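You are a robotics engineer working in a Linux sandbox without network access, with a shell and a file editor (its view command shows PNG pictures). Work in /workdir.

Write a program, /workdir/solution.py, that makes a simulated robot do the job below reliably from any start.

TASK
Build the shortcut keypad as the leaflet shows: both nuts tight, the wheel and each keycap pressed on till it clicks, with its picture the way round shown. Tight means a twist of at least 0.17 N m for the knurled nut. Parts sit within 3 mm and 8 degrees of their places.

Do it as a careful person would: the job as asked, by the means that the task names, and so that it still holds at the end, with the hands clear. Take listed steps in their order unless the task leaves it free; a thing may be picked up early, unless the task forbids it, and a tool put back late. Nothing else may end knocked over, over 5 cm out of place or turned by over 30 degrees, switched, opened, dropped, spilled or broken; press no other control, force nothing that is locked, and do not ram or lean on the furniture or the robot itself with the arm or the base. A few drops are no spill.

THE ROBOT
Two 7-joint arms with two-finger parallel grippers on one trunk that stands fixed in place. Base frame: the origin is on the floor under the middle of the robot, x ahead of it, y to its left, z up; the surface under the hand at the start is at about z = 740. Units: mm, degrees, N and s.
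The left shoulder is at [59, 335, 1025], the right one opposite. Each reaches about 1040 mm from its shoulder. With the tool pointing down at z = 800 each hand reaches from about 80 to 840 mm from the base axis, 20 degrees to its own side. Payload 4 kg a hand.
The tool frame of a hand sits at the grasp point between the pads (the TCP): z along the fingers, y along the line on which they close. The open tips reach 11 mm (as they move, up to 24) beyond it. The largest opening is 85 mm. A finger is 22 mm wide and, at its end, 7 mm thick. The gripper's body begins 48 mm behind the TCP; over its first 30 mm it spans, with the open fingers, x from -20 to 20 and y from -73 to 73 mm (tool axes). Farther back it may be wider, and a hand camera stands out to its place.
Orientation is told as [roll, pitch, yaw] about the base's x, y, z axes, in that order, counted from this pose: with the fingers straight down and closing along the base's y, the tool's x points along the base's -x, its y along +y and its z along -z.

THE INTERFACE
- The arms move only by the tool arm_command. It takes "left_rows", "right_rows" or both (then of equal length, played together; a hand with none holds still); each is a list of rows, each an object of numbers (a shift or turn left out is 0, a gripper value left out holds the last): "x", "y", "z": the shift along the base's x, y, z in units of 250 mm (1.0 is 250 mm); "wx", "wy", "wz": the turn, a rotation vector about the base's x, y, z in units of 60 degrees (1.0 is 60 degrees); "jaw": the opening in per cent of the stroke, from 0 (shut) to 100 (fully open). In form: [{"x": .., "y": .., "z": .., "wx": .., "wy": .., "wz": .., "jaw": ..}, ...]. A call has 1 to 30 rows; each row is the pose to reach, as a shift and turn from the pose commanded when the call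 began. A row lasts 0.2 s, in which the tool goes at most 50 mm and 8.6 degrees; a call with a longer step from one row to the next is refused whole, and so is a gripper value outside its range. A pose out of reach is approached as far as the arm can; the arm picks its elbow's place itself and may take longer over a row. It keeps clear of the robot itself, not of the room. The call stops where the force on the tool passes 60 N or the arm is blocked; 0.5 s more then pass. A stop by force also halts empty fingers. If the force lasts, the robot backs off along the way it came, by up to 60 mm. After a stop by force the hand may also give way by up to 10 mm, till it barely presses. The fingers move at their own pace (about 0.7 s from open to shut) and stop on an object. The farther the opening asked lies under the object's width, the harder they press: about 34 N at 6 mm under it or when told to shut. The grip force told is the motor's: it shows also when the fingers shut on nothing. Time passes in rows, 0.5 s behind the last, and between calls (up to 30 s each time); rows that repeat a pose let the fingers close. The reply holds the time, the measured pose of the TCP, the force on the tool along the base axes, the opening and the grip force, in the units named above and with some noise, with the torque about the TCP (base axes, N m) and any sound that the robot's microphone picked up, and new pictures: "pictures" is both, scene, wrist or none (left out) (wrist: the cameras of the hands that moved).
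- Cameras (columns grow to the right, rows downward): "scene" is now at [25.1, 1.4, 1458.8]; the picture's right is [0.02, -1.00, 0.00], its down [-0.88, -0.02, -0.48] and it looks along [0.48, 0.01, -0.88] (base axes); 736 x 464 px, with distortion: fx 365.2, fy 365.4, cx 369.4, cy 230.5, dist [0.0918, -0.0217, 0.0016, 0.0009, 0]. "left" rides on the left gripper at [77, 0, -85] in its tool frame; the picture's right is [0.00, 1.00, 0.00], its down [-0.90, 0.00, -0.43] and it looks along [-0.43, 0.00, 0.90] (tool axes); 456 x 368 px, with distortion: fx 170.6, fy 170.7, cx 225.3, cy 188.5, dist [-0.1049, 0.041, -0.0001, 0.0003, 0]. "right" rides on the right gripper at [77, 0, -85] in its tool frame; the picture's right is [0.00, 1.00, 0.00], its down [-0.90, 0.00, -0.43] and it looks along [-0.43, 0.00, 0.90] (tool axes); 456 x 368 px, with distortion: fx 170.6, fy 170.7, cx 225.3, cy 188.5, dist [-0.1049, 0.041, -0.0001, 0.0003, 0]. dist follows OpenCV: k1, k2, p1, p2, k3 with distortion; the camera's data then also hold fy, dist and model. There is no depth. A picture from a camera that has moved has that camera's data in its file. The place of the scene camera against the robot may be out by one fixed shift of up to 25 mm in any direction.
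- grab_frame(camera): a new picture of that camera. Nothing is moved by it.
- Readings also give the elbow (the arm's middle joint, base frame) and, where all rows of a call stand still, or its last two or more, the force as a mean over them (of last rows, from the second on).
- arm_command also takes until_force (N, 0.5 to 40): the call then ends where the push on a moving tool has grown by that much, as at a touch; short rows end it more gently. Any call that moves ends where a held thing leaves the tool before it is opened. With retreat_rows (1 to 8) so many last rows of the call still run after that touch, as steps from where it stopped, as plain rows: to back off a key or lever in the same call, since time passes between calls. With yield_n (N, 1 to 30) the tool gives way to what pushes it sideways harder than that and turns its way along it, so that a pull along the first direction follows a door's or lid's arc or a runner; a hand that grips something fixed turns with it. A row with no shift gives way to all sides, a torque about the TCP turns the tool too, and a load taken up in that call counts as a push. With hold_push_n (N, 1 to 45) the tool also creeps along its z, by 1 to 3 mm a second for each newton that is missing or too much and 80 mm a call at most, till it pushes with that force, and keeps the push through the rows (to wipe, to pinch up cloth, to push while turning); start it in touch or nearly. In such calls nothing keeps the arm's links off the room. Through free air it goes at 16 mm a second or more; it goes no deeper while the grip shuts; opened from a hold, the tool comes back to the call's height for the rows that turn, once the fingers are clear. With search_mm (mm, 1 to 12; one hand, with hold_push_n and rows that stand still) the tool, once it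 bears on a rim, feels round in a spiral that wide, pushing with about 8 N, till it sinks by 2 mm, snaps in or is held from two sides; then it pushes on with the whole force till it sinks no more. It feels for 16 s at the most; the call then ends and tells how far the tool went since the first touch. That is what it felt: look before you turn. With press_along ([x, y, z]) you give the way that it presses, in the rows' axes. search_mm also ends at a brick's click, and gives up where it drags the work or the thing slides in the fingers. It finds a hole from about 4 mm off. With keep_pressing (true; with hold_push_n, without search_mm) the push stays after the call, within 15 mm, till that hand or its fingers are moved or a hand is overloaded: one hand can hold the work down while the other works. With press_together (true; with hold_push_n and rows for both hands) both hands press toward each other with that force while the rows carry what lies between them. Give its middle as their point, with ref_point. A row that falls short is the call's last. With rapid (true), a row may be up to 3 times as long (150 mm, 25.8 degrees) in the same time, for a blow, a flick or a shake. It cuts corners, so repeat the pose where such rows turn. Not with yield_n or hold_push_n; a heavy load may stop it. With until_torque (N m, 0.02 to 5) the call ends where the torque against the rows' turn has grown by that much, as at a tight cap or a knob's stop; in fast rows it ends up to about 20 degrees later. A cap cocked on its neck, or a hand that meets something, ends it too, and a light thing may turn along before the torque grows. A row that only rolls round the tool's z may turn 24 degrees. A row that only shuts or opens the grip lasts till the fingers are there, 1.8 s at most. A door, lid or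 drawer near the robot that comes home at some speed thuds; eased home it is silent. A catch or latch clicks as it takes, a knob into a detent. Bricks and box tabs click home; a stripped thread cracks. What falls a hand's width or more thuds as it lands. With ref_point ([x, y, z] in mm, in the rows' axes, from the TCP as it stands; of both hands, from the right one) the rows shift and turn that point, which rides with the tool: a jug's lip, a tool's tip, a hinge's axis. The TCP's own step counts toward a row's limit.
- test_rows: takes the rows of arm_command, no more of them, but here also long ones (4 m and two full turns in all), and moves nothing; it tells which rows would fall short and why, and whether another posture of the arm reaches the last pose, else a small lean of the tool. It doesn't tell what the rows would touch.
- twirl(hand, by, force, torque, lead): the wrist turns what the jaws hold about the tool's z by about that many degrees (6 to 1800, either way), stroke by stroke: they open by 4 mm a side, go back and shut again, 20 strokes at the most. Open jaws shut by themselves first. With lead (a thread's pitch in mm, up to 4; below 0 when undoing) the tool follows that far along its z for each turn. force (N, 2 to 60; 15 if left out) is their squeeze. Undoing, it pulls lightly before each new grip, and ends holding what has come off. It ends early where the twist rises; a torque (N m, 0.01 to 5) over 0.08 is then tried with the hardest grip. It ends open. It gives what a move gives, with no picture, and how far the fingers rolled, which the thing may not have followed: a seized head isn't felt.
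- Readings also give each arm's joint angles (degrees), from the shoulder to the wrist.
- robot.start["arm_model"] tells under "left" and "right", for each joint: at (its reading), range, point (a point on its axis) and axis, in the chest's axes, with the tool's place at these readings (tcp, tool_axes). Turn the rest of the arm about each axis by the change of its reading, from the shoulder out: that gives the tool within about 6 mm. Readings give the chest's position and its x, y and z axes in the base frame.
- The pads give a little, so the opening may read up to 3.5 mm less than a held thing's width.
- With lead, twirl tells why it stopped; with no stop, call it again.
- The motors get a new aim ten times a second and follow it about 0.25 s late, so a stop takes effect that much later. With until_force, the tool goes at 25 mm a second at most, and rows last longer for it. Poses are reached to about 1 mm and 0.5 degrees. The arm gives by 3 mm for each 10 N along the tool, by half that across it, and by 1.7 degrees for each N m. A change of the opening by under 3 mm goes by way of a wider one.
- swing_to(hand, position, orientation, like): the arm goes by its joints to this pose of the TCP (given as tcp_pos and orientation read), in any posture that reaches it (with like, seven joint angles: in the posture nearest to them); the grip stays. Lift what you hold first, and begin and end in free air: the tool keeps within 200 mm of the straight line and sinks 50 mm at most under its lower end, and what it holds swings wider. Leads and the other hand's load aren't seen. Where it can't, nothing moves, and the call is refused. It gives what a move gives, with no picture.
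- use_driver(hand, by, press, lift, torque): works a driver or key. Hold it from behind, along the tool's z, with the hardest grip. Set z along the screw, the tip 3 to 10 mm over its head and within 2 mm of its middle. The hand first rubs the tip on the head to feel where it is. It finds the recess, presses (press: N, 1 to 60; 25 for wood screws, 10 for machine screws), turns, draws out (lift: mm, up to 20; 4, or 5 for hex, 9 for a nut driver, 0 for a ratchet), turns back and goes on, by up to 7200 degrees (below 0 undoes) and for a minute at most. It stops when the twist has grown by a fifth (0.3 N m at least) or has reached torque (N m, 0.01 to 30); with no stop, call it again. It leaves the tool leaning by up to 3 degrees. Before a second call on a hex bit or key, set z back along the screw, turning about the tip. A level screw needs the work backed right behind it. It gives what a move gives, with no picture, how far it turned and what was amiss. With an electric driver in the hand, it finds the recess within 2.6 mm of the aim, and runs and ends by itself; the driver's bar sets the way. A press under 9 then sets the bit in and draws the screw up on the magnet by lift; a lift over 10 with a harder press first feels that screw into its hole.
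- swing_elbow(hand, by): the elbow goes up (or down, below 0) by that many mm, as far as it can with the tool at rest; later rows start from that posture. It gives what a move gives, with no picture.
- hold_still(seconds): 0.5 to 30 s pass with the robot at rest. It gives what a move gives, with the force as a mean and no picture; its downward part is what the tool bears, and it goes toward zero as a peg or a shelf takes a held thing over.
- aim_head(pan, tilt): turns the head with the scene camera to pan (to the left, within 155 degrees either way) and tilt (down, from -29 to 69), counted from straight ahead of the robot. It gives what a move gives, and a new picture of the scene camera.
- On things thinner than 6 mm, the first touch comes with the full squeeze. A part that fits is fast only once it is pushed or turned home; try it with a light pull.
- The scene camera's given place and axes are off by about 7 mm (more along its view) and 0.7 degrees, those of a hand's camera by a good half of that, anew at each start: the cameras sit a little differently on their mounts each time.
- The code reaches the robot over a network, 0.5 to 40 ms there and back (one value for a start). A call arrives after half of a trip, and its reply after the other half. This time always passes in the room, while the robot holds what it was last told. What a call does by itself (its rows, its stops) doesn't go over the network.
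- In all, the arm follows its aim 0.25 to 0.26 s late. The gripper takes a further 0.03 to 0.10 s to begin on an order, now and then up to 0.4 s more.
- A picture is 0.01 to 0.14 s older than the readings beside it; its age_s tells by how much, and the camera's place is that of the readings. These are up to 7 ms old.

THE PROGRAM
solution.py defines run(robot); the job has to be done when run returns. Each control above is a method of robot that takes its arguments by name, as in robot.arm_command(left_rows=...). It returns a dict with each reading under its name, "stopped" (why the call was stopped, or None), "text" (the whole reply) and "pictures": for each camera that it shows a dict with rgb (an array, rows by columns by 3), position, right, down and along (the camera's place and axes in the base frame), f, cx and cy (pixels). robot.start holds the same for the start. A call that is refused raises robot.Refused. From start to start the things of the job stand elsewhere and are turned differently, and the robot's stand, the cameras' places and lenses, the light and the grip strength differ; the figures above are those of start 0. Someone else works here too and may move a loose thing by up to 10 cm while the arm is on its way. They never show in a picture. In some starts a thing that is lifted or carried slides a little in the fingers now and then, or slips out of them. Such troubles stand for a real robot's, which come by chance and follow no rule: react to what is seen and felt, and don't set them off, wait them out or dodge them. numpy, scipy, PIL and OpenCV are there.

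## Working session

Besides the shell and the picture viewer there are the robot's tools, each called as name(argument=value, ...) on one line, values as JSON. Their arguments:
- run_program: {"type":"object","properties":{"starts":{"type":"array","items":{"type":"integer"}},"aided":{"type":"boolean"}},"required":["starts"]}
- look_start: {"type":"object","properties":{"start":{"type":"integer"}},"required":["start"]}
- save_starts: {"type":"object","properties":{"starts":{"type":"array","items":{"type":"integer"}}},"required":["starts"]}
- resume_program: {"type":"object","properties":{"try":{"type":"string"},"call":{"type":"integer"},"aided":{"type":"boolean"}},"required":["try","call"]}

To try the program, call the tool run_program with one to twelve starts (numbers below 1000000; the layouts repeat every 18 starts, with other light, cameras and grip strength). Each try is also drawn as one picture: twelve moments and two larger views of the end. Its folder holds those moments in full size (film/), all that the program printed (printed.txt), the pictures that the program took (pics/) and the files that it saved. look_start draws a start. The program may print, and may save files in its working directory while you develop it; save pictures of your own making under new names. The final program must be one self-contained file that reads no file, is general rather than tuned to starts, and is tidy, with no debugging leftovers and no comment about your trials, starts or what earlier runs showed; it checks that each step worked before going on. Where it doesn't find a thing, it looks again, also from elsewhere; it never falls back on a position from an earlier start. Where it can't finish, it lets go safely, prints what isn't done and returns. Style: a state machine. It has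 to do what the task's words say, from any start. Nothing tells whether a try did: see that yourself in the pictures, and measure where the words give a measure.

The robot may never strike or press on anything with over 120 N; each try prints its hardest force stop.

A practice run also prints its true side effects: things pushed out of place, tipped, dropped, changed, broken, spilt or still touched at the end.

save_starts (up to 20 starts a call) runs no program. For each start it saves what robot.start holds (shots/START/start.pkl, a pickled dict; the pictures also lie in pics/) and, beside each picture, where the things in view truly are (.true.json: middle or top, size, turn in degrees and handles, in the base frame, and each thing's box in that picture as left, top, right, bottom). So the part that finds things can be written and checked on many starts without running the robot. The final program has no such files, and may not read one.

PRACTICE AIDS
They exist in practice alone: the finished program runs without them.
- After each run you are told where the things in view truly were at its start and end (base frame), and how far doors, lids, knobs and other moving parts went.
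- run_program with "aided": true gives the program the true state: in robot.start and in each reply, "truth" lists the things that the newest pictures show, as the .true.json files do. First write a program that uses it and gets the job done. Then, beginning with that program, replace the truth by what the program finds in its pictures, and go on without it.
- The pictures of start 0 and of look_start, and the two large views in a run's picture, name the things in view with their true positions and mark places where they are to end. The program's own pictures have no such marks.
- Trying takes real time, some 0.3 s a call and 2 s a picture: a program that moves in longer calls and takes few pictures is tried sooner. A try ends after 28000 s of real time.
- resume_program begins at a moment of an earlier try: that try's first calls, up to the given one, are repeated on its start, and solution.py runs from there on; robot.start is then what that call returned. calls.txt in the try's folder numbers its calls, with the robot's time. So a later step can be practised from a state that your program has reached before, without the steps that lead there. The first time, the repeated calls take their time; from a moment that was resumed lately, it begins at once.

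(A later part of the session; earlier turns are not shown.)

```bash
cd /workdir/dev; wc -l src/*; cat src/60_build.py
```

```text
  105 src/10_geometry.py
  180 src/20_parts.py
   36 src/30_view.py
  231 src/35_find.py
   88 src/40_survey.py
  156 src/50_hand.py
  187 src/55_plan.py
  433 src/60_build.py
 1416 total


# ---------------------------------------------------------------- the state machine

PATIENCE = 300      # states that one step may take; a setback counts for twenty
TIGHT = 0.2         # N m that a nut has to bear; it is then nipped up a little more


class Build:
    """Each state is a method that returns the next state."""

    def __init__(self, robot):
        self.robot = robot
        self.hands = [Hand(robot, "left"), Hand(robot, "right")]
        self.hand = self.hands[0]
        self.planner = Planner(self.hands)
        self.head_shift = np.eye(4)     # corrects the place told for the head camera
        self.landmark = None            # a part that a hand has just measured, for that correction
        self.fitted = []                # the steps that are finished
        self.step = STEPS[0]            # the one in hand
        self.patience = PATIENCE
        self.model = keypad_after([])   # the keypad as it looks now
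        self.keypad = None              # and its pose
        self.kind = None                # the part being handled
        self.leads = []                 # places to look for it
        self.pose = None                # where it lies
        self.home = None                # where it last lay flat on the table
        self.mishap = None              # where the hand was at this step's last setback
        self.turn = 0                   # the hand's yaw against it
        self.held = None                # its pose in the hand
        self.yaw = 0                    # its yaw on the keypad
        self.misses = 0                 # how often it did not go in
        self.on_stud = False            # whether a nut may be on its stud
        self.rolled = 0.0               # how far a nut has been run down

    def run(self):
        state = self.survey
        while state and self.patience > 0:
            self.patience -= 1
            try:
                state = state()
            except (Setback, self.robot.Refused) as trouble:
                print(f"setback: {trouble}")
                self.patience -= 20
                state = self.recover
        self.finish()

    # ---- helpers

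    def open_steps(self):
        return [step for step in STEPS if step not in self.fitted]

    def place(self):
        """The pose that the part of the present step is to have; None if the keypad is handled."""
        if self.kind is self.model:
            return None
        return self.keypad @ frame(*self.step[1], self.kind.seat)

    def travel(self, goal, jaw=None, hand=None):
        hand = hand or self.hand
        if hand.aim[2] < min(TRAVEL, goal[2, 3]) - 6:
            hand.to_height(min(TRAVEL, goal[2, 3]))
        balls = loaded(self.kind) if hand.holding else hand_balls(max(hand.opening, jaw or 0))
        hand.follow(self.planner.route(hand, goal, balls), jaw)

    def haul(self, goal):
        stations = self.planner.haul(self.hand, self.kind, self.held, goal, self.keypad)
        self.hand.to_height(stations[0, 2], pace=8)
        self.hand.follow(stations)

    def park(self, but=None):
        for hand in self.hands:
            if hand is not but and norm(hand.aim - hand.rest[:3, 3]) > 20:
                self.travel(hand.rest, hand=hand)

    def look_for_part(self, around):
        view, kind = self.hand.look(), self.kind
        view.screens += self.planner.scene.leaflet
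        if kind is not self.model:
            spare = 0 if kind.blocks else 6     # hides the small parts that are on the keypad
            view.screens.append((self.keypad @ frame(z=spare), self.model.blocks))
            if self.mishap is not None:
                return find_fallen(view, kind, around)
        pose = None if kind.long else find(view, kind, around, 30)
        return find(view, kind, around, 110) if pose is None else pose

    def look_at_keypad(self, model):
        """Gives views of the keypad from one side after another, and measures it in each."""
        hand = self.hand
        spot = moved(self.keypad, [self.step[1][0] / 3, 0, TRAVEL])
        poses = [frame(*spot, heading(hand.pose) + turn) @ frame(ahead)
                 for ahead, turn in product((45, 0), (0, 45, -45, 90, -90, 180))]
        poses.sort(key=lambda pose: max(self.planner.strain(hand, pose, hand_balls(70)), 2))
        for pose in poses[:3]:
            self.travel(pose, 70)
            view = hand.look()
            seen = find(view, model, self.keypad, 110, 24)
            if seen is not None:
                self.keypad = seen
                yield view

    def reach_down(self, grasp):
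        """Brings the open fingers to both sides of a part, gently at the end."""
        hand = self.hand
        hand.move(grasp @ frame(z=50))
        for lift, pace in ((5, 25), (0, 1.5), (0, 1)):
            if not hand.stopped and hand.pose[2, 3] > grasp[2, 3] + 1.2:
                hand.move(grasp @ frame(z=lift), pace, until_force=3)
        if hand.pose[2, 3] > grasp[2, 3] + 3:
            raise Setback(f"the fingers met something on their way to the {self.kind.name}")

    def lower(self, pose, height, pace=25, force=3):
        """Lowers the held part over a pose until it bears; gives the height that it has reached."""
        hand = self.hand
        goal = level(pose, height) @ inv(self.held)
        if norm(goal[:2, 3] - hand.aim[:2]) > 1.5 or norm(turn_between(hand.pose, goal)) > 1.5:
            hand.move(level(goal, hand.aim[2]))
        hand.move(goal, pace, until_force=force)
        return self.height()

    def height(self):
        return (self.hand.pose @ self.held)[2, 3]

    def let_go(self):
        hand = self.hand
        if hand.push > 4:
            hand.stay(int(hand.push / 4), hold_push_n=3)
        if hand.holding:
            hand.stay(jaw=hand.opening + SLACK)

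    def set_down(self, pose):
        self.haul(pose @ inv(self.held))
        self.lower(pose, 8)
        self.lower(pose, -3, pace=1.5)
        self.let_go()

    # ---- states: finding

    def survey(self):
        """Looks over the table with the hands out of the way."""
        self.park()
        pan = (0, 12, -12)[(PATIENCE - self.patience) // 20 % 3]
        picture = self.robot.aim_head(pan=pan, tilt=55)["pictures"]["scene"]
        loose = dict.fromkeys(kind for kind, _ in self.open_steps() if kind.blocks)
        scene = Survey(View(picture, self.head_shift @ camera_pose(picture)),
                       {self.model: self.keypad, **loose})
        if self.landmark and self.landmark[0] in scene.parts:
            (kind, pose), self.landmark = self.landmark, None
            self.head_shift = frame(*(pose - scene.parts[kind])[:2, 3]) @ self.head_shift
            return self.survey
        if self.planner.scene:
            scene.spots += [spot for spot in self.planner.scene.spots
                            if scene.value(scene.margin, spot[0][:3, 3]) < 9]
        self.planner = Planner(self.hands, scene)
        if self.model not in scene.parts:
            raise Setback("the case is not seen")
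        if self.keypad is None or apart(self.keypad, scene.parts[self.model]) > 15:
            self.keypad = scene.parts[self.model]
        return self.choose

    def choose(self):
        """Takes up the next step, or first moves a keypad that the hands can hardly reach."""
        scene = self.planner.scene
        self.step = self.open_steps()[0]
        self.kind = self.step[0]
        if (self.planner.awkwardness(self.model, self.keypad) > DETOUR
                and next(self.planner.free_places(self.model), None) is not None):
            self.kind = self.model
        spots = sorted(scene.spots, key=lambda spot: norm(spot[1] - self.kind.tint)) if self.kind.tint else []
        sweep = [frame(*point) for point in scene.points[30::70, ::70][scene.table[30::70, ::70]]]
        sweep.sort(key=lambda spot: apart(spot, self.keypad))
        self.leads = [spot for spot, _ in spots[:3]] + sweep
        if self.mishap is not None:
            self.leads.insert(0, self.mishap)
        self.pose = scene.parts.get(self.kind)
        return self.search if self.pose is None else self.aim

    def calibrate(self):
        """Learns how the hand's camera sits by looking at one long part from all sides."""
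        hand, parts = self.hand, self.planner.scene.parts
        for kind in (kind for kind in (PLATE, self.model, BOARD) if kind in parts):
            tour, sightings = self.planner.tour(hand, parts[kind]), []
            for pose in tour if len(tour) > 2 else []:
                self.travel(pose, 85)
                view = hand.look()
                seen = find(view, kind, parts[kind], 50, 20, (*FLAT, "z"), (-7, 0, 7))
                sightings += [] if seen is None else [(view, seen)]
            if len(sightings) > 2:
                correction, pose, support = mount_correction(sightings, kind)
                if support > 0.45:
                    hand.mount, hand.calibrated = hand.mount @ correction, True
                    self.landmark = kind, pose
                    return self.survey
        raise Setback(f"the pictures of the {hand.side} hand do not agree")

    def search(self):
        """Looks for the part from close by, at one likely place after another."""
        if not self.leads:
            raise Setback(f"the {self.kind.name} is not found")
        lead = self.leads.pop(0)
        viewpoint = self.planner.viewpoint(lead)
        if viewpoint is None:
            return self.search
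        _, self.hand, pose = viewpoint
        self.park(but=self.hand)
        if not self.hand.calibrated:
            return self.calibrate
        self.travel(pose if self.mishap is None else frame(z=25) @ pose, 70)
        self.pose = self.look_for_part(lead)
        return self.search if self.pose is None else self.aim

    def aim(self):
        """Hovers over the part until two looks agree on where it lies."""
        kind = self.kind
        grip = self.planner.grip(kind, self.pose, self.place())
        if grip is None:
            raise Setback(f"the {kind.name} is out of reach")
        _, self.hand, self.turn = grip
        self.park(but=self.hand)
        if not self.hand.calibrated:
            return self.calibrate
        hover = level(self.pose @ hold(kind, self.turn), TRAVEL + self.pose[2, 3])
        self.travel(hover, kind.grip[1] + SLACK)
        before, self.pose = self.pose, self.look_for_part(self.pose)
        if self.pose is None:
            return self.search
        return self.grasp if agree(before, self.pose, 3, 8) else self.aim

    # ---- states: handling

    def grasp(self):
        hand, kind = self.hand, self.kind
        self.reach_down(self.pose @ hold(kind, self.turn))
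        hand.stay(jaw=0)
        if not -4.5 < hand.opening - kind.grip[1] < 2:
            hand.stay(jaw=max(hand.opening, kind.grip[1]) + SLACK)
            raise Setback(f"the fingers did not close on the {kind.name}")
        # The fingers centre and square the part, but leave it where it is along them.
        x, _, z = moved(inv(hand.pose), self.pose[:3, 3])
        self.held, self.misses = frame(x, 0, z, -self.turn), 0
        if lies_flat(self.pose):
            self.home = self.pose
        else:
            hand.to_height(hand.aim[2] + LOW, pace=6)
            hand.move(level(hand.pose, hand.aim[2]))
        return self.set_aside if kind is self.model else self.carry

    def set_aside(self):
        """Puts the part where both hands can work on it."""
        balls = loaded(self.kind)
        for place in self.planner.free_places(self.kind):
            for pose in (place, place @ frame(yaw=180)):
                if self.planner.strain(self.hand, pose @ inv(self.held), balls) < 0.5:
                    self.set_down(pose)
                    if self.kind is self.model:
                        self.keypad = pose
                    return self.survey
        raise Setback(f"there is no room to set the {self.kind.name} aside")

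    def carry(self):
        """Brings the part beside the keypad, and sees from there how the keypad lies now."""
        hand, kind, planner = self.hand, self.kind, self.planner
        goal = planner.goal(hand, kind, self.turn, self.place())
        if goal is None:
            return self.set_aside
        self.yaw = goal[1]
        over = level(self.place() @ frame(yaw=self.yaw), HIGH) @ inv(self.held)
        approach = planner.approach(hand, kind, over, self.keypad)
        if approach is None:
            return self.set_aside
        _, lookout, brink = approach
        self.haul(lookout)
        hand.move(lookout)
        view = hand.look()
        view.screens.append((hand.pose @ self.held, kind.blocks or kind.bulk(1)))
        before, seen = self.keypad, find(view, self.model, self.keypad, 110, 24)
        if seen is None:
            raise Setback("the keypad is not where it was")
        self.keypad = level((before + seen) / 2, 0) if agree(before, seen, 1.5, 0.8) else seen
        if not agree(before, seen, 10, 8):
            return self.carry
        self.travel(brink)
        return self.insert

    def insert(self):
        """Feels the part into its frame, over its studs or onto its stem."""
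        hand, kind = self.hand, self.kind
        place = self.place() @ frame(yaw=self.yaw)
        self.on_stud = kind is NUT
        self.lower(place, kind.entry + 6)
        self.lower(place, kind.entry - 3, pace=1, force=2)
        for radius in (1.8, 2.6):
            if self.height() > kind.entry - 1.3:
                hand.stir(radius, 1.5)
        if self.height() > kind.entry - 1.3:
            return self.retry
        return self.start_nut if kind is NUT else self.lay_down if kind.blocks else self.press

    def retry(self):
        """Tries once more after a new look; after that the part may have slid in the fingers."""
        self.misses, self.on_stud = self.misses + 1, False
        if self.misses > 1:
            raise Setback(f"the {self.kind.name} does not go in")
        return self.carry

    def lay_down(self):
        """Lets the battery, the board or the plate down onto its seat."""
        hand, kind = self.hand, self.kind
        hand.to_height(kind.seat - 2 - self.held[2, 3], pace=3, until_force=3)
        if self.height() > kind.seat + 1:
            hand.stir(1, 4)
        if self.height() > kind.seat + 1.3:
            return self.retry
        self.let_go()
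        self.keypad = self.keypad @ frame(yaw=self.yaw)
        return self.check

    def press(self):
        """Presses a keycap or the wheel on until it clicks."""
        hand = self.hand
        hand.clicked = False
        for force in (14, 16, 19, 22):
            if not hand.holding:
                hand.stay(jaw=0)
            hand.stay(8, hold_push_n=force)
            if hand.clicked:
                self.let_go()
            if hand.clicked:
                return self.check
        raise Setback(f"the {self.kind.name} does not click")

    def start_nut(self):
        """Pushes the nut down to where the thread begins."""
        self.hand.stay(8, hold_push_n=4)
        self.pose, self.rolled = self.hand.pose @ self.held, 0.0
        return self.run_down

    def rejoin(self):
        """After a setback, goes back to the stud to feel whether the nut is on it."""
        hand, self.on_stud = self.hand, False
        if next(self.look_at_keypad(self.model), None) is None:
            raise Setback("the keypad is not where it was")
        self.pose, self.rolled = self.place() @ frame(z=5), 0.0
        grip = self.planner.grip(NUT, self.pose, None, [hand])
        if grip is None:
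            raise Setback("the stud is out of reach")
        grasp = self.pose @ hold(NUT, grip[2])
        self.travel(level(grasp, TRAVEL + 20), NUT.grip[1] + SLACK)
        self.reach_down(grasp)
        return self.run_down

    def regrip_nut(self):
        """Winds the wrist back and grips the nut anew; gives how far the wrist can then roll."""
        hand = self.hand
        self.let_go()
        axis = frame(*self.pose[:3, 3], hand.neutral(self.pose[:2, 3]))
        first, last = self.planner.stroke(hand, axis @ hold(NUT, 0))
        hand.roll(first - (hand.yaw - hand.neutral(hand.aim)), 23)
        hand.move(axis @ hold(NUT, first), pace=2)
        hand.stay(jaw=0)
        if not hand.holding:
            raise Setback("the nut is not between the fingers")
        self.on_stud = True
        return first - last

    def run_down(self):
        """One stroke on the nut. The hand pushes down, which keeps the case from turning along."""
        hand = self.hand
        stroke = self.regrip_nut()
        before = hand.pose[2, 3], hand.yaw
        hand.stay(2, hold_push_n=5)
        hand.roll(-stroke, 9, hold_push_n=5, until_torque=0.13)
        self.pose[2, 3] = max(self.pose[2, 3] + hand.pose[2, 3] - before[0], NUT.seat)
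        self.rolled += before[1] - hand.yaw
        if self.rolled > 3600:
            self.on_stud = False
            raise Setback("the nut turns without getting tight")
        return self.tighten if hand.stopped else self.run_down

    def tighten(self):
        hand = self.hand
        self.regrip_nut()
        hand.stay(3, hold_push_n=5)
        hand.roll(-24, 3, hold_push_n=5, until_torque=TIGHT + max(hand.twist, 0))
        if "torque" not in hand.stopped:
            self.patience -= 10
            return self.run_down
        hand.stay(3, hold_push_n=5)
        hand.roll(-9, 3, hold_push_n=5, until_torque=1.3 * TIGHT)
        self.let_go()
        return self.check

    # ---- states: checking and ending

    def check(self):
        """Sees whether the new part sits on its place, and the earlier keycaps still do."""
        steps = [step for step in STEPS if step in self.fitted or step is self.step]
        unseen = [step for step in steps if step is self.step or step[0] in CAPS]
        for view in self.look_at_keypad(keypad_after(steps)):
            unseen = [step for step in unseen if not in_place(view, self.keypad, *step)]
            if not unseen:
                break
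        self.fitted = [step for step in steps if step not in unseen]
        self.model = keypad_after(self.fitted)
        if unseen:
            raise Setback(f"the {unseen[0][0].name} is not seen on its place")
        self.patience, self.mishap, self.on_stud = PATIENCE, None, False
        return self.survey if self.open_steps() else None

    def free_hand(self):
        """What the hand still carries goes back to where it lay; a nut stays on its stud."""
        self.hand.stay()
        if self.hand.holding and not self.on_stud:
            self.set_down(self.home)
        self.let_go()

    def recover(self):
        self.mishap = level(self.hand.pose, 0)
        self.free_hand()
        return self.rejoin if self.on_stud else self.survey

    def finish(self):
        try:
            self.free_hand()
            self.park()
        except (Setback, self.robot.Refused) as trouble:
            print(f"the hands could not be cleared: {trouble}")
        missing = [kind.name for kind, _ in self.open_steps()]
        print("not done: " + ", ".join(missing) if missing else "the keypad is built")


def run(robot):
    Build(robot).run()
```

```bash
cd /workdir/dev; cat src/00* src/10_geometry.py src/20_parts.py src/50_hand.py; cat mk.py
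```

```text
"""Builds the shortcut keypad of the leaflet: battery, board, plate, two nuts, eight caps, wheel.

Lengths are in mm and angles in degrees. Poses are 4 x 4 matrices in the base frame, with
heights counted from the table top. A part's frame lies in the middle of its underside. The
keypad's x axis points to the wheel. A hand's frame lies at the TCP with z up and y along the
closing line; its camera rides on the -x side.
"""
import re
from dataclasses import dataclass, field, replace
from itertools import permutations, product

import cv2
import numpy as np
from numpy.linalg import inv, norm
from scipy.ndimage import (binary_opening, distance_transform_edt, gaussian_filter,
                           gaussian_filter1d, label, maximum_filter)
from scipy.optimize import least_squares
from scipy.spatial import cKDTree
from scipy.spatial.transform import Rotation

TABLE = 740.0


class Setback(Exception):
    """A step did not work out; the text says what was seen or felt."""


# ---------------------------------------------------------------- geometry

def frame(x=0.0, y=0.0, z=0.0, yaw=0.0, pitch=0.0, roll=0.0):
    pose = np.eye(4)
    pose[:3, :3] = Rotation.from_euler("xyz", [roll, pitch, yaw], degrees=True).as_matrix()
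    pose[:3, 3] = x, y, z
    return pose


def moved(pose, points):
    return np.asarray(points, float) @ pose[:3, :3].T + pose[:3, 3]


def heading(pose):
    return np.degrees(np.arctan2(pose[1, 0], pose[0, 0]))


def level(pose, z):
    """The pose set upright at height z."""
    return frame(pose[0, 3], pose[1, 3], z, heading(pose))


def lies_flat(pose):
    return abs(pose[2, 3]) < 3 and agree(pose, level(pose, 0), 1, 3)


def apart(a, b):
    return norm(a[:2, 3] - b[:2, 3])


def wrap(angle, period=360.0):
    return (angle + period / 2) % period - period / 2


def turn_between(a, b):
    """The rotation vector that takes pose a to pose b."""
    return Rotation.from_matrix(b[:3, :3] @ a[:3, :3].T).as_rotvec(degrees=True)


def agree(a, b, distance, angle):
    return apart(a, b) < distance and norm(turn_between(a, b)) < angle


def lattice(half_x, half_y, step):
    """A grid of points in the plane z = 0, indexed [x, y], with the origin in its middle."""
    nx, ny = int(half_x / step), int(half_y / step)
    x, y = np.mgrid[-nx:nx + 1, -ny:ny + 1] * float(step)
    return np.dstack([x, y, 0 * x])


def block(x, y, length, width, bottom, top):
    return [[x - length / 2, y - width / 2, bottom], [x + length / 2, y + width / 2, top]]


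def screened(points, eye, blocks):
    """Tells for each point whether one of the blocks lies between it and the eye."""
    def crossed(origins, low, high):
        ray = eye - origins + 1e-9
        a, b = (low + 0.02 - origins) / ray, (high - 0.02 - origins) / ray
        enter, leave = np.minimum(a, b).max(-1), np.maximum(a, b).min(-1)
        return (leave > np.maximum(enter, 0)) & (enter < 1)

    blocks = np.reshape(blocks, (-1, 2, 3))
    hit = crossed(points, blocks[:, 0].min(0, initial=0), blocks[:, 1].max(0, initial=0))
    hit[hit] = np.any([crossed(points[hit], *corners) for corners in blocks], 0)
    return hit


def gap(pose, balls, solids):
    """The least distance from balls (x, y, z, radius) riding on a pose to (pose, blocks) solids."""
    least = 1000.0
    for place, blocks in solids:
        points = moved(inv(place) @ pose, balls[:, :3])[:, None]
        low, high = np.array(blocks, float).transpose(1, 0, 2)
        distance = norm(points - np.clip(points, low, high), axis=2) - balls[:, 3:]
        least = min(least, distance.min())
    return least


# ---------------------------------------------------------------- the parts

def disc(x, y, radius):
    """Flat shapes are functions that give each point's distance from the shape, below 0 inside."""
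    return lambda p: np.hypot(p[..., 0] - x, p[..., 1] - y) - radius


def ring(x, y, radius, width):
    return lambda p: np.abs(disc(x, y, radius)(p)) - width / 2


def polygon(*corners):
    corners = np.array(corners, float)
    normals = (np.roll(corners, -1, 0) - corners)[:, ::-1] * [1, -1]
    normals /= norm(normals, axis=1, keepdims=True)
    normals *= np.sign(((corners - corners.mean(0)) * normals).sum(1, keepdims=True))
    return lambda p: ((p[..., None, :2] - corners) * normals).sum(-1).max(-1)


def bar(x0, y0, x1, y1, width):
    a, b, side = np.array([[x0, y0], [x1, y1], [y0 - y1, x1 - x0]], float)
    side *= width / 2 / norm(side)
    return polygon(a + side, b + side, b - side, a - side)


def square(x, y, side):
    return bar(x - side / 2, y, x + side / 2, y, side)


def box_rim(x, y, length, width, z):
    """Rims are arrays of points on an edge with their tangents: x, y, z, dx, dy, dz."""
    rim = []
    for side in (-1, 1):
        rim += [(x + t, y + side * width / 2, z, 1, 0, 0) for t in spaced(length)]
        rim += [(x + side * length / 2, y + t, z, 0, 1, 0) for t in spaced(width)]
    return np.array(rim, float)


def spaced(length):
    return np.linspace(-0.5, 0.5, int(length / 2.1)) * (length - 3.6)


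def round_rim(x, y, diameter, z):
    angle = np.linspace(0, 2 * np.pi, max(int(2 * diameter), 16), endpoint=False)
    c, s = np.cos(angle), np.sin(angle)
    return np.c_[x + diameter / 2 * c, y + diameter / 2 * s, z + 0 * c, -s, c, 0 * c]


@dataclass(eq=False)
class Kind:
    """What a part looks like, how it is held and how it goes on."""
    name: str
    size: tuple             # length, width, height
    period: float           # the turn after which it looks the same; 0 if it is round
    face: tuple             # half length, half width and height of the patch with its pattern
    pattern: list           # (shade, shape), painted in this order on shade 0
    contrast: tuple         # the weights of red, green and blue that bring the pattern out
    grip: tuple             # where along x it is held, its width there, height of the fingertips
    entry: float = 0.0      # height of its underside where it first meets the keypad
    seat: float = 0.0       # height of its underside when it is home
    tint: tuple = None      # its lightness, redness and yellowness against the table
    least: float = 0.4      # the least quality of a fit that counts as a find
    rims: list = field(default_factory=list)
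    blocks: list = field(default_factory=list)

    @property
    def long(self):
        return self.size[0] > 100

    def bulk(self, margin=0.0):
        length, width, height = self.size
        return [block(0, 0, length + 2 * margin, width + 2 * margin, 0, height)]


LIGHT, DARK = (0.33, 0.33, 0.33), (-0.33, -0.33, -0.33)
RED, GREEN, BLUE = (1.0, -1.0, 0.0), (-0.6, 1.0, -0.4), (-0.5, -0.5, 1.0)
YELLOW, GOLD = (0.5, 0.5, -1.0), (1.0, 0.0, -0.55)
KEYS = [(x, y) for y in (17, -17) for x in (-50, -27, -4, 19)]
STUDS = [(-83, 0), (83, 0)]
SHAFT = (49, 0)

CASE = Kind(
    "case", (190, 58, 43), 180, (106, 41, 13), [(1, bar(-97, 0, 97, 0, 62))], BLUE, (0, 58, 5),
    rims=[box_rim(0, 0, 189.6, 57.7, 19), box_rim(0, 0, 189.6, 57.7, 0),
          box_rim(0, 0, 132, 52, 19), box_rim(0, 0, 132, 52, 7.1)]
    + [round_rim(*stud, 4.4, 42.5) for stud in STUDS],
    blocks=[block(0, 0, 189.6, 57.7, 0, 7.1)]
    + [block(0, side * 27.42, 189.6, 2.85, 0, 19) for side in (-1, 1)]
    + [block(side * 80.4, 0, 28.8, 57.7, 0, 19) for side in (-1, 1)]
    + [block(*stud, 8, 8, 0, 42.5) for stud in STUDS])
BATTERY = Kind(
    "battery", (50, 22, 11.3), 180, (30, 15, 11.3),
    [(1, bar(side * 20.5, 0, side * 25, 0, 22)) for side in (-1, 1)], YELLOW, (0, 22, 3),
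    entry=10, seat=7.2, tint=(0.56, 0.01, 0.01), least=0.5,
    rims=[box_rim(0, 0, 50, 22, 11.3), box_rim(0, 0, 50, 22, 0)],
    blocks=[block(0, 0, 50, 22, 0, 11.3)])
BOARD = Kind(
    "board", (190, 58, 22), 360, (103, 37, 3),
    [(1, bar(-95, 0, 95, 0, 58)), (0, square(*SHAFT, 11))]
    + [(-0.3, square(*key, 15)) for key in KEYS], GREEN, (-4, 48, 2.2),
    entry=42.5, seat=19,
    rims=[box_rim(0, 0, 190, 58, 1.65), box_rim(0, 0, 190, 58, 0),
          box_rim(*SHAFT, 10, 10, 11.4), round_rim(*SHAFT, 6, 22)]
    + [round_rim(*stud, 7.3, 1.65) for stud in STUDS]
    + [box_rim(*key, side, side, z) for key in KEYS
       for side, z in ((13.6, 1.65), (13.6, 9.4), (7, 13.5))],
    blocks=[block(0, 0, 190, 58, 0, 1.65), block(*SHAFT, 6, 6, 1, 22)]
    + [block(*key, side, side, 1, z) for key in KEYS
       for side, z in ((13.6, 9.4), (10, 13.2), (5, 17))])
PLATE = Kind(
    "plate", (190, 58, 8), 360, (103, 37, 8),
    [(1, bar(-95, 0, 95, 0, 58)), (-0.5, square(*SHAFT, 12.8))]
    + [(-0.5, square(*key, 14.7)) for key in KEYS], LIGHT, (0, 58, 1),
    entry=42.5, seat=20.8,
    rims=[box_rim(0, 0, 190.3, 58.3, 8), box_rim(0, 0, 190, 58, 0), box_rim(*SHAFT, 12.8, 12.8, 8)]
    + [round_rim(*stud, 6.4, 8) for stud in STUDS]
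    + [box_rim(*key, 14.7, 14.7, 8) for key in KEYS],
    blocks=[block(0, 0, 190, 58, 0, 8)])
NUT = Kind(
    "nut", (23, 23, 16), 0, (14, 14, 16), [(1, disc(0, 0, 11.4)), (-1, disc(0, 0, 3.1))],
    LIGHT, (0, 22.8, 4.5), entry=42.5, seat=28.8, tint=(0.2, 0.03, 0.06), least=0.62,
    rims=[round_rim(0, 0, 22.8, 16), round_rim(0, 0, 6.1, 16)])
WHEEL = Kind(
    "wheel", (22, 22, 17), 0, (14, 14, 16.5), [(1, disc(0, 0, 10.6))],
    GOLD, (0, 22, 4), entry=41.5, seat=30.8, tint=(-0.67, 0.2, 0.7),
    rims=[round_rim(0, 0, 21, 16.3)])

# The leaflet leans back on its stand; its frame lies in the middle of its foot.
SHEET = frame(roll=63) @ frame(y=148.5)
SHEET_RIM = box_rim(0, 0, 420, 297, 0)[::3]
LEAFLET = Kind(
    "leaflet", (420, 135, 265), 360, (240, 30, 0), [(1, bar(-212, 30, 212, 30, 60))], LIGHT, None,
    rims=[np.c_[moved(SHEET, SHEET_RIM[:, :3]), SHEET_RIM[:, 3:] @ SHEET[:3, :3].T]])


def keycap(colour, tint, contrast, *icon):
    half = 7 if contrast is LIGHT else 6.3
    return Kind(colour + " keycap", (18, 18, 12.6), 360, (half, half, 12.6),
                [(1, shape) for shape in icon], contrast, (0, 18, 1.5),
                entry=36, seat=32.6, tint=tint, least=0.45)


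# In the order of KEYS: back, forward, drop, magnifier; house, tick, flag, heart.
CAPS = [
    keycap("red", (-0.47, 0.68, 0.48), LIGHT,
           bar(5.6, 0, -1, 0, 3.6), polygon((0, 5.3), (-6.05, 0), (0, -5.3))),
    keycap("green", (-0.47, -0.36, 0.15), LIGHT,
           bar(-5.6, 0, 1, 0, 3.6), polygon((0, 5.3), (6.05, 0), (0, -5.3))),
    keycap("yellow", (-0.18, 0.18, 1.04), DARK,
           disc(0, -2, 3.35), polygon((-2.75, -0.4), (2.75, -0.4), (0, 5.7))),
    keycap("blue", (-0.31, -0.22, -0.48), LIGHT,
           ring(-1.7, 1.7, 3.35, 2.05), bar(0.65, -0.65, 5.45, -5.45, 2.15)),
    keycap("white", (0.18, 0.03, 0.08), DARK,
           bar(0, -5, 0, 1, 7.15), polygon((-5.5, 0.25), (5.5, 0.25), (0, 5.5))),
    keycap("black", (-0.75, 0.05, 0.09), LIGHT,
           bar(-5.15, 0.2, -1.1, -4.15, 2.15), bar(-1.7, -4.35, 5.55, 5.1, 2.15)),
    keycap("orange", (-0.39, 0.51, 0.79), DARK,
           bar(-3.45, -5.6, -3.45, 5.6, 0.95), polygon((-3.45, 5.6), (4.95, 2.3), (-3.45, -0.85))),
    keycap("purple", (-0.21, 0.24, -0.24), LIGHT,
           disc(2.8, 1.8, 3.25), disc(-2.8, 1.8, 3.25), disc(0, 0, 2),
           polygon((-6.25, 0.6), (6.25, 0.6), (0, -6.4))),
]

# The leaflet's steps: each part with its place on the keypad.
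STEPS = ([(BATTERY, (0, 0)), (BOARD, (0, 0)), (PLATE, (0, 0))] + [(NUT, stud) for stud in STUDS]
         + [(CAPS[i], KEYS[i]) for i in (0, 1, 4, 5, 2, 6, 3, 7)] + [(WHEEL, SHAFT)])


def keypad_after(steps):
    """The case with the parts of these steps on it, as one part."""
    steps = [(CASE, (0, 0)), *steps]
    cover = max(i for i, (kind, _) in enumerate(steps) if kind.long)
    top = steps[cover][0]
    blocks = [corners + [*place, kind.seat] for kind, place in steps
              for corners in np.array(kind.blocks or kind.bulk())]
    rims = [rim + [*place, kind.seat, 0, 0, 0] for kind, place in steps[cover:] for rim in kind.rims]
    return replace(top, name="keypad", size=(190, 58, 48), grip=CASE.grip, rims=rims, blocks=blocks,
                   face=(*top.face[:2], top.face[2] + top.seat))


# ---------------------------------------------------------------- the arms

MOUNT = frame(-77, 0, 85, yaw=90, roll=154.55)
TRAVEL = 92.0       # TCP height at which fingers and load clear the finished keypad
REACH = 712.0       # from the shoulder, seen from above, with the fingers pointing down
GIVE = 0.5          # mm by which the arm yields to each N along the tool


def overhang(opening):
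    """How far the fingertips reach beyond the TCP."""
    return float(np.interp(opening, [0, 22, 35, 48, 58, 72, 85],
                           [24.0, 23.9, 23.0, 21.3, 19.3, 15.6, 10.8]))


def hand_blocks(opening):
    """What the gripper hides from its own camera."""
    blocks = [block(0, 0, 50, 150, 45, 80)]
    for side in (-1, 1):
        blocks += [block(0, side * (opening / 2 + 8), 24, 15, -overhang(opening) - 1, 20),
                   block(0, side * (opening / 2 + 24), 40, 50, 32 - overhang(opening), 50)]
    return blocks


def hand_balls(opening):
    """Balls that enclose the fingers, the gripper, its camera and the wrist."""
    tip = -overhang(opening)
    balls = [(0, 0, z, 46) for z in range(95, 340, 30)]
    balls += [(-77, y, 98, 26) for y in (-35, 0, 35)]
    for side in (-1, 1):
        balls += [(0, side * 48, z, 26) for z in (52, 72)]
        for x in (-7, 0, 7):
            balls += [(x, side * (opening / 2 + r), tip + z, r)
                      for z, r in ((4, 4), (11, 4), (19, 5), (28, 6), (38, 8), (50, 14))]
    return np.array(balls, float)


class Hand:
    """One arm. It scatters about its aim, the more the faster it goes, so the aim is tracked."""

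    def __init__(self, robot, side):
        self.robot, self.side = robot, side
        self.sign = 1 if side == "left" else -1
        self.shoulder = frame(59, 335 * self.sign)
        self.rest = frame(400, 420 * self.sign, 280, 80 * self.sign)
        self.mount, self.calibrated = MOUNT, False
        self.clicked = False        # a part was heard to go home, and not to come off again
        self.read(robot.start)
        self.aim, self.doubt = self.pose[:3, 3].copy(), 1.0

    def read(self, reply):
        x, y, z = reply[self.side + "_tcp_pos"]
        roll, pitch, yaw = reply[self.side + "_orientation"]
        self.pose = frame(x, y, z - TABLE, yaw, pitch, roll)
        rough = self.neutral((x, y)) - self.sign * reply[self.side + "_joint angles"][6]
        self.yaw = rough + wrap(yaw - rough)
        self.opening = reply[self.side + "_grip_width"]
        self.push = reply[self.side + "_force"][2]
        self.twist = reply[self.side + "_ft_torque"][2]
        self.holding = reply[self.side + "_grasp_force"] > 5 and self.opening > 5
        self.stopped = reply["stopped"] or ""
        heard = " ".join(re.findall("^heard.*", reply["text"], re.MULTILINE))
        for sound in re.findall("snap|click|pop", heard):
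            self.clicked = sound != "pop"

    def reaches(self, pose):
        return 180 < apart(pose, self.shoulder) < REACH and self.sign * pose[1, 3] > -230

    def neutral(self, place):
        """The yaw at which the last joint is in the middle of its range at this place."""
        x, y = place[0] - self.shoulder[0, 3], place[1] - self.shoulder[1, 3]
        return np.degrees(np.arctan2(y, x)) + 165 * self.sign

    def wound(self, pose):
        """How far the last joint is from the middle of its range in this pose."""
        return wrap(heading(pose) - self.neutral(pose[:2, 3]))

    def play(self, steps, jaw=None, **options):
        """Runs rows given as (shift in mm, rotation vector in degrees); jaw is in mm."""
        steps = np.array(steps, float)
        rows = [dict(zip(("x", "y", "z", "wx", "wy", "wz"), step))
                for step in (steps / [250, 250, 250, 60, 60, 60]).tolist()]
        if jaw is not None:
            rows[0]["jaw"] = float(np.clip(jaw / 0.85, 0, 100))
        carrying = self.holding and jaw is None
        self.read(self.robot.arm_command(**{self.side + "_rows": rows}, **options))

        self.aim = self.aim + steps[-1, :3]
        miss = self.pose[:3, 3] - self.aim - [0, 0, GIVE * self.push * (abs(self.push) > 2)]
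        stride = norm(np.diff(steps[:, :3], axis=0, prepend=0), axis=1)[-1]
        scatter = 0.45 + min(stride, 8 if "until_force" in options else 50) / 18
        if "until_force" in options and self.stopped or "hold_push_n" in options:
            self.aim[2], miss[2] = self.aim[2] + miss[2], 0
        if "the measured one" in self.stopped or norm(miss) > 3 + 4 * scatter:
            self.aim, self.doubt = self.aim + miss, scatter ** 2
        elif stride > 0.3 and "hold_push_n" not in options:
            gain = self.doubt / (self.doubt + scatter ** 2)
            self.aim, self.doubt = self.aim + gain * miss, (1 - gain) * self.doubt + 0.03
        if carrying and not self.holding or "left the tool" in self.stopped:
            raise Setback("the part slipped out of the fingers")

    def stay(self, rows=1, jaw=None, **options):
        self.play(np.zeros((rows, 6)), jaw, **options)

    def move(self, goal, pace=25.0, **options):
        """A short straight move, at most pace mm in a row."""
        step = np.r_[goal[:3, 3] - self.aim, turn_between(self.pose, goal)]
        count = min(int(max(norm(step[:3]) / pace, norm(step[3:]) / 8.4)) + 1, 30)
        self.play(np.linspace(0, 1, count + 1)[1:, None] * step, **options)

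    def to_height(self, z, pace=25.0, **options):
        goal = self.pose.copy()
        goal[:3, 3] = *self.aim[:2], z
        self.move(goal, pace, **options)

    def roll(self, angle, stride, **options):
        count = int(np.ceil(abs(angle) / stride))
        self.play(np.linspace(0, 1, count + 1)[1:, None] * [0, 0, 0, 0, 0, angle], **options)

    def stir(self, radius, force):
        """Pushes lightly and rubs round in a spiral, out and back, so that a part finds its way in."""
        phase = np.linspace(0, 1, 31)[1:]
        spiral = radius * np.sin(np.pi * phase) * np.exp(8j * np.pi * phase)
        self.play(np.c_[spiral.real, spiral.imag, np.zeros((30, 4))], hold_push_n=force)

    def course(self, corners, pivot, pace=48.0, swing=23.0):
        """Stations (x, y, z, yaw) from here by way of corners; the wrist rolls at number pivot."""
        places = [self.aim] + [pose[:3, 3] for pose in corners]
        marks = [np.r_[place, self.yaw - self.neutral(self.aim)] for place in places[:pivot + 1]]
        marks += [np.r_[place, self.wound(corners[-1])] for place in places[pivot:]]
        stations = [np.r_[self.aim, self.yaw]]
        for a, b in zip(marks, marks[1:]):
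            length = norm(b[:3] - a[:3])
            for count in range(int(length / pace) + 1, 100):
                leg = np.linspace(a, b, count + 1)
                leg[:, 3] += self.neutral(leg.T)
                if np.abs(np.diff(leg[:, 3])).max() < (8.4 if length else swing):
                    break
            stations += list(leg[1:])
        return np.array(stations)

    def follow(self, stations, jaw=None):
        for first in range(0, len(stations) - 1, 30):
            steps = stations[first + 1:first + 31] - stations[first]
            self.play(np.insert(steps, [3, 3], 0, axis=1), jaw)
            if self.stopped:
                raise Setback(f"the {self.side} hand was stopped on its way")
        if norm(self.pose[:3, 3] - stations[-1, :3]) > 14 or abs(self.yaw - stations[-1, 3]) > 4:
            raise Setback(f"the {self.side} hand fell short of its goal")

    def look(self):
        """A picture from the hand, once the arm has come to rest."""
        self.stay()
        picture = self.robot.grab_frame(camera=self.side)["pictures"][self.side]
        return View(picture, self.pose @ self.mount, [(self.pose, hand_blocks(self.opening))])

"""mk.py [final] [stop=N] [resume=path/b###.pkl]"""
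import sys,glob,pickle
s=''.join(open(f).read() for f in sorted(glob.glob('/workdir/dev/src/*.py')))
o=dict(a.split('=') for a in sys.argv[1:] if '=' in a)
if 'final' not in sys.argv:
    s+=open('/workdir/dev/hooks.py').read()+'\nSTOP=%s\nRESUME=%s\n'%(o.get('stop',99),'_pk.loads(%r)'%open(o['resume'],'rb').read() if 'resume' in o else None)
    if 'extra' in o: s+=open(o['extra']).read()
compile(s,'s','exec'); open('/workdir/solution.py','w').write(s)cat: 'src/00*': No such file or directory
```

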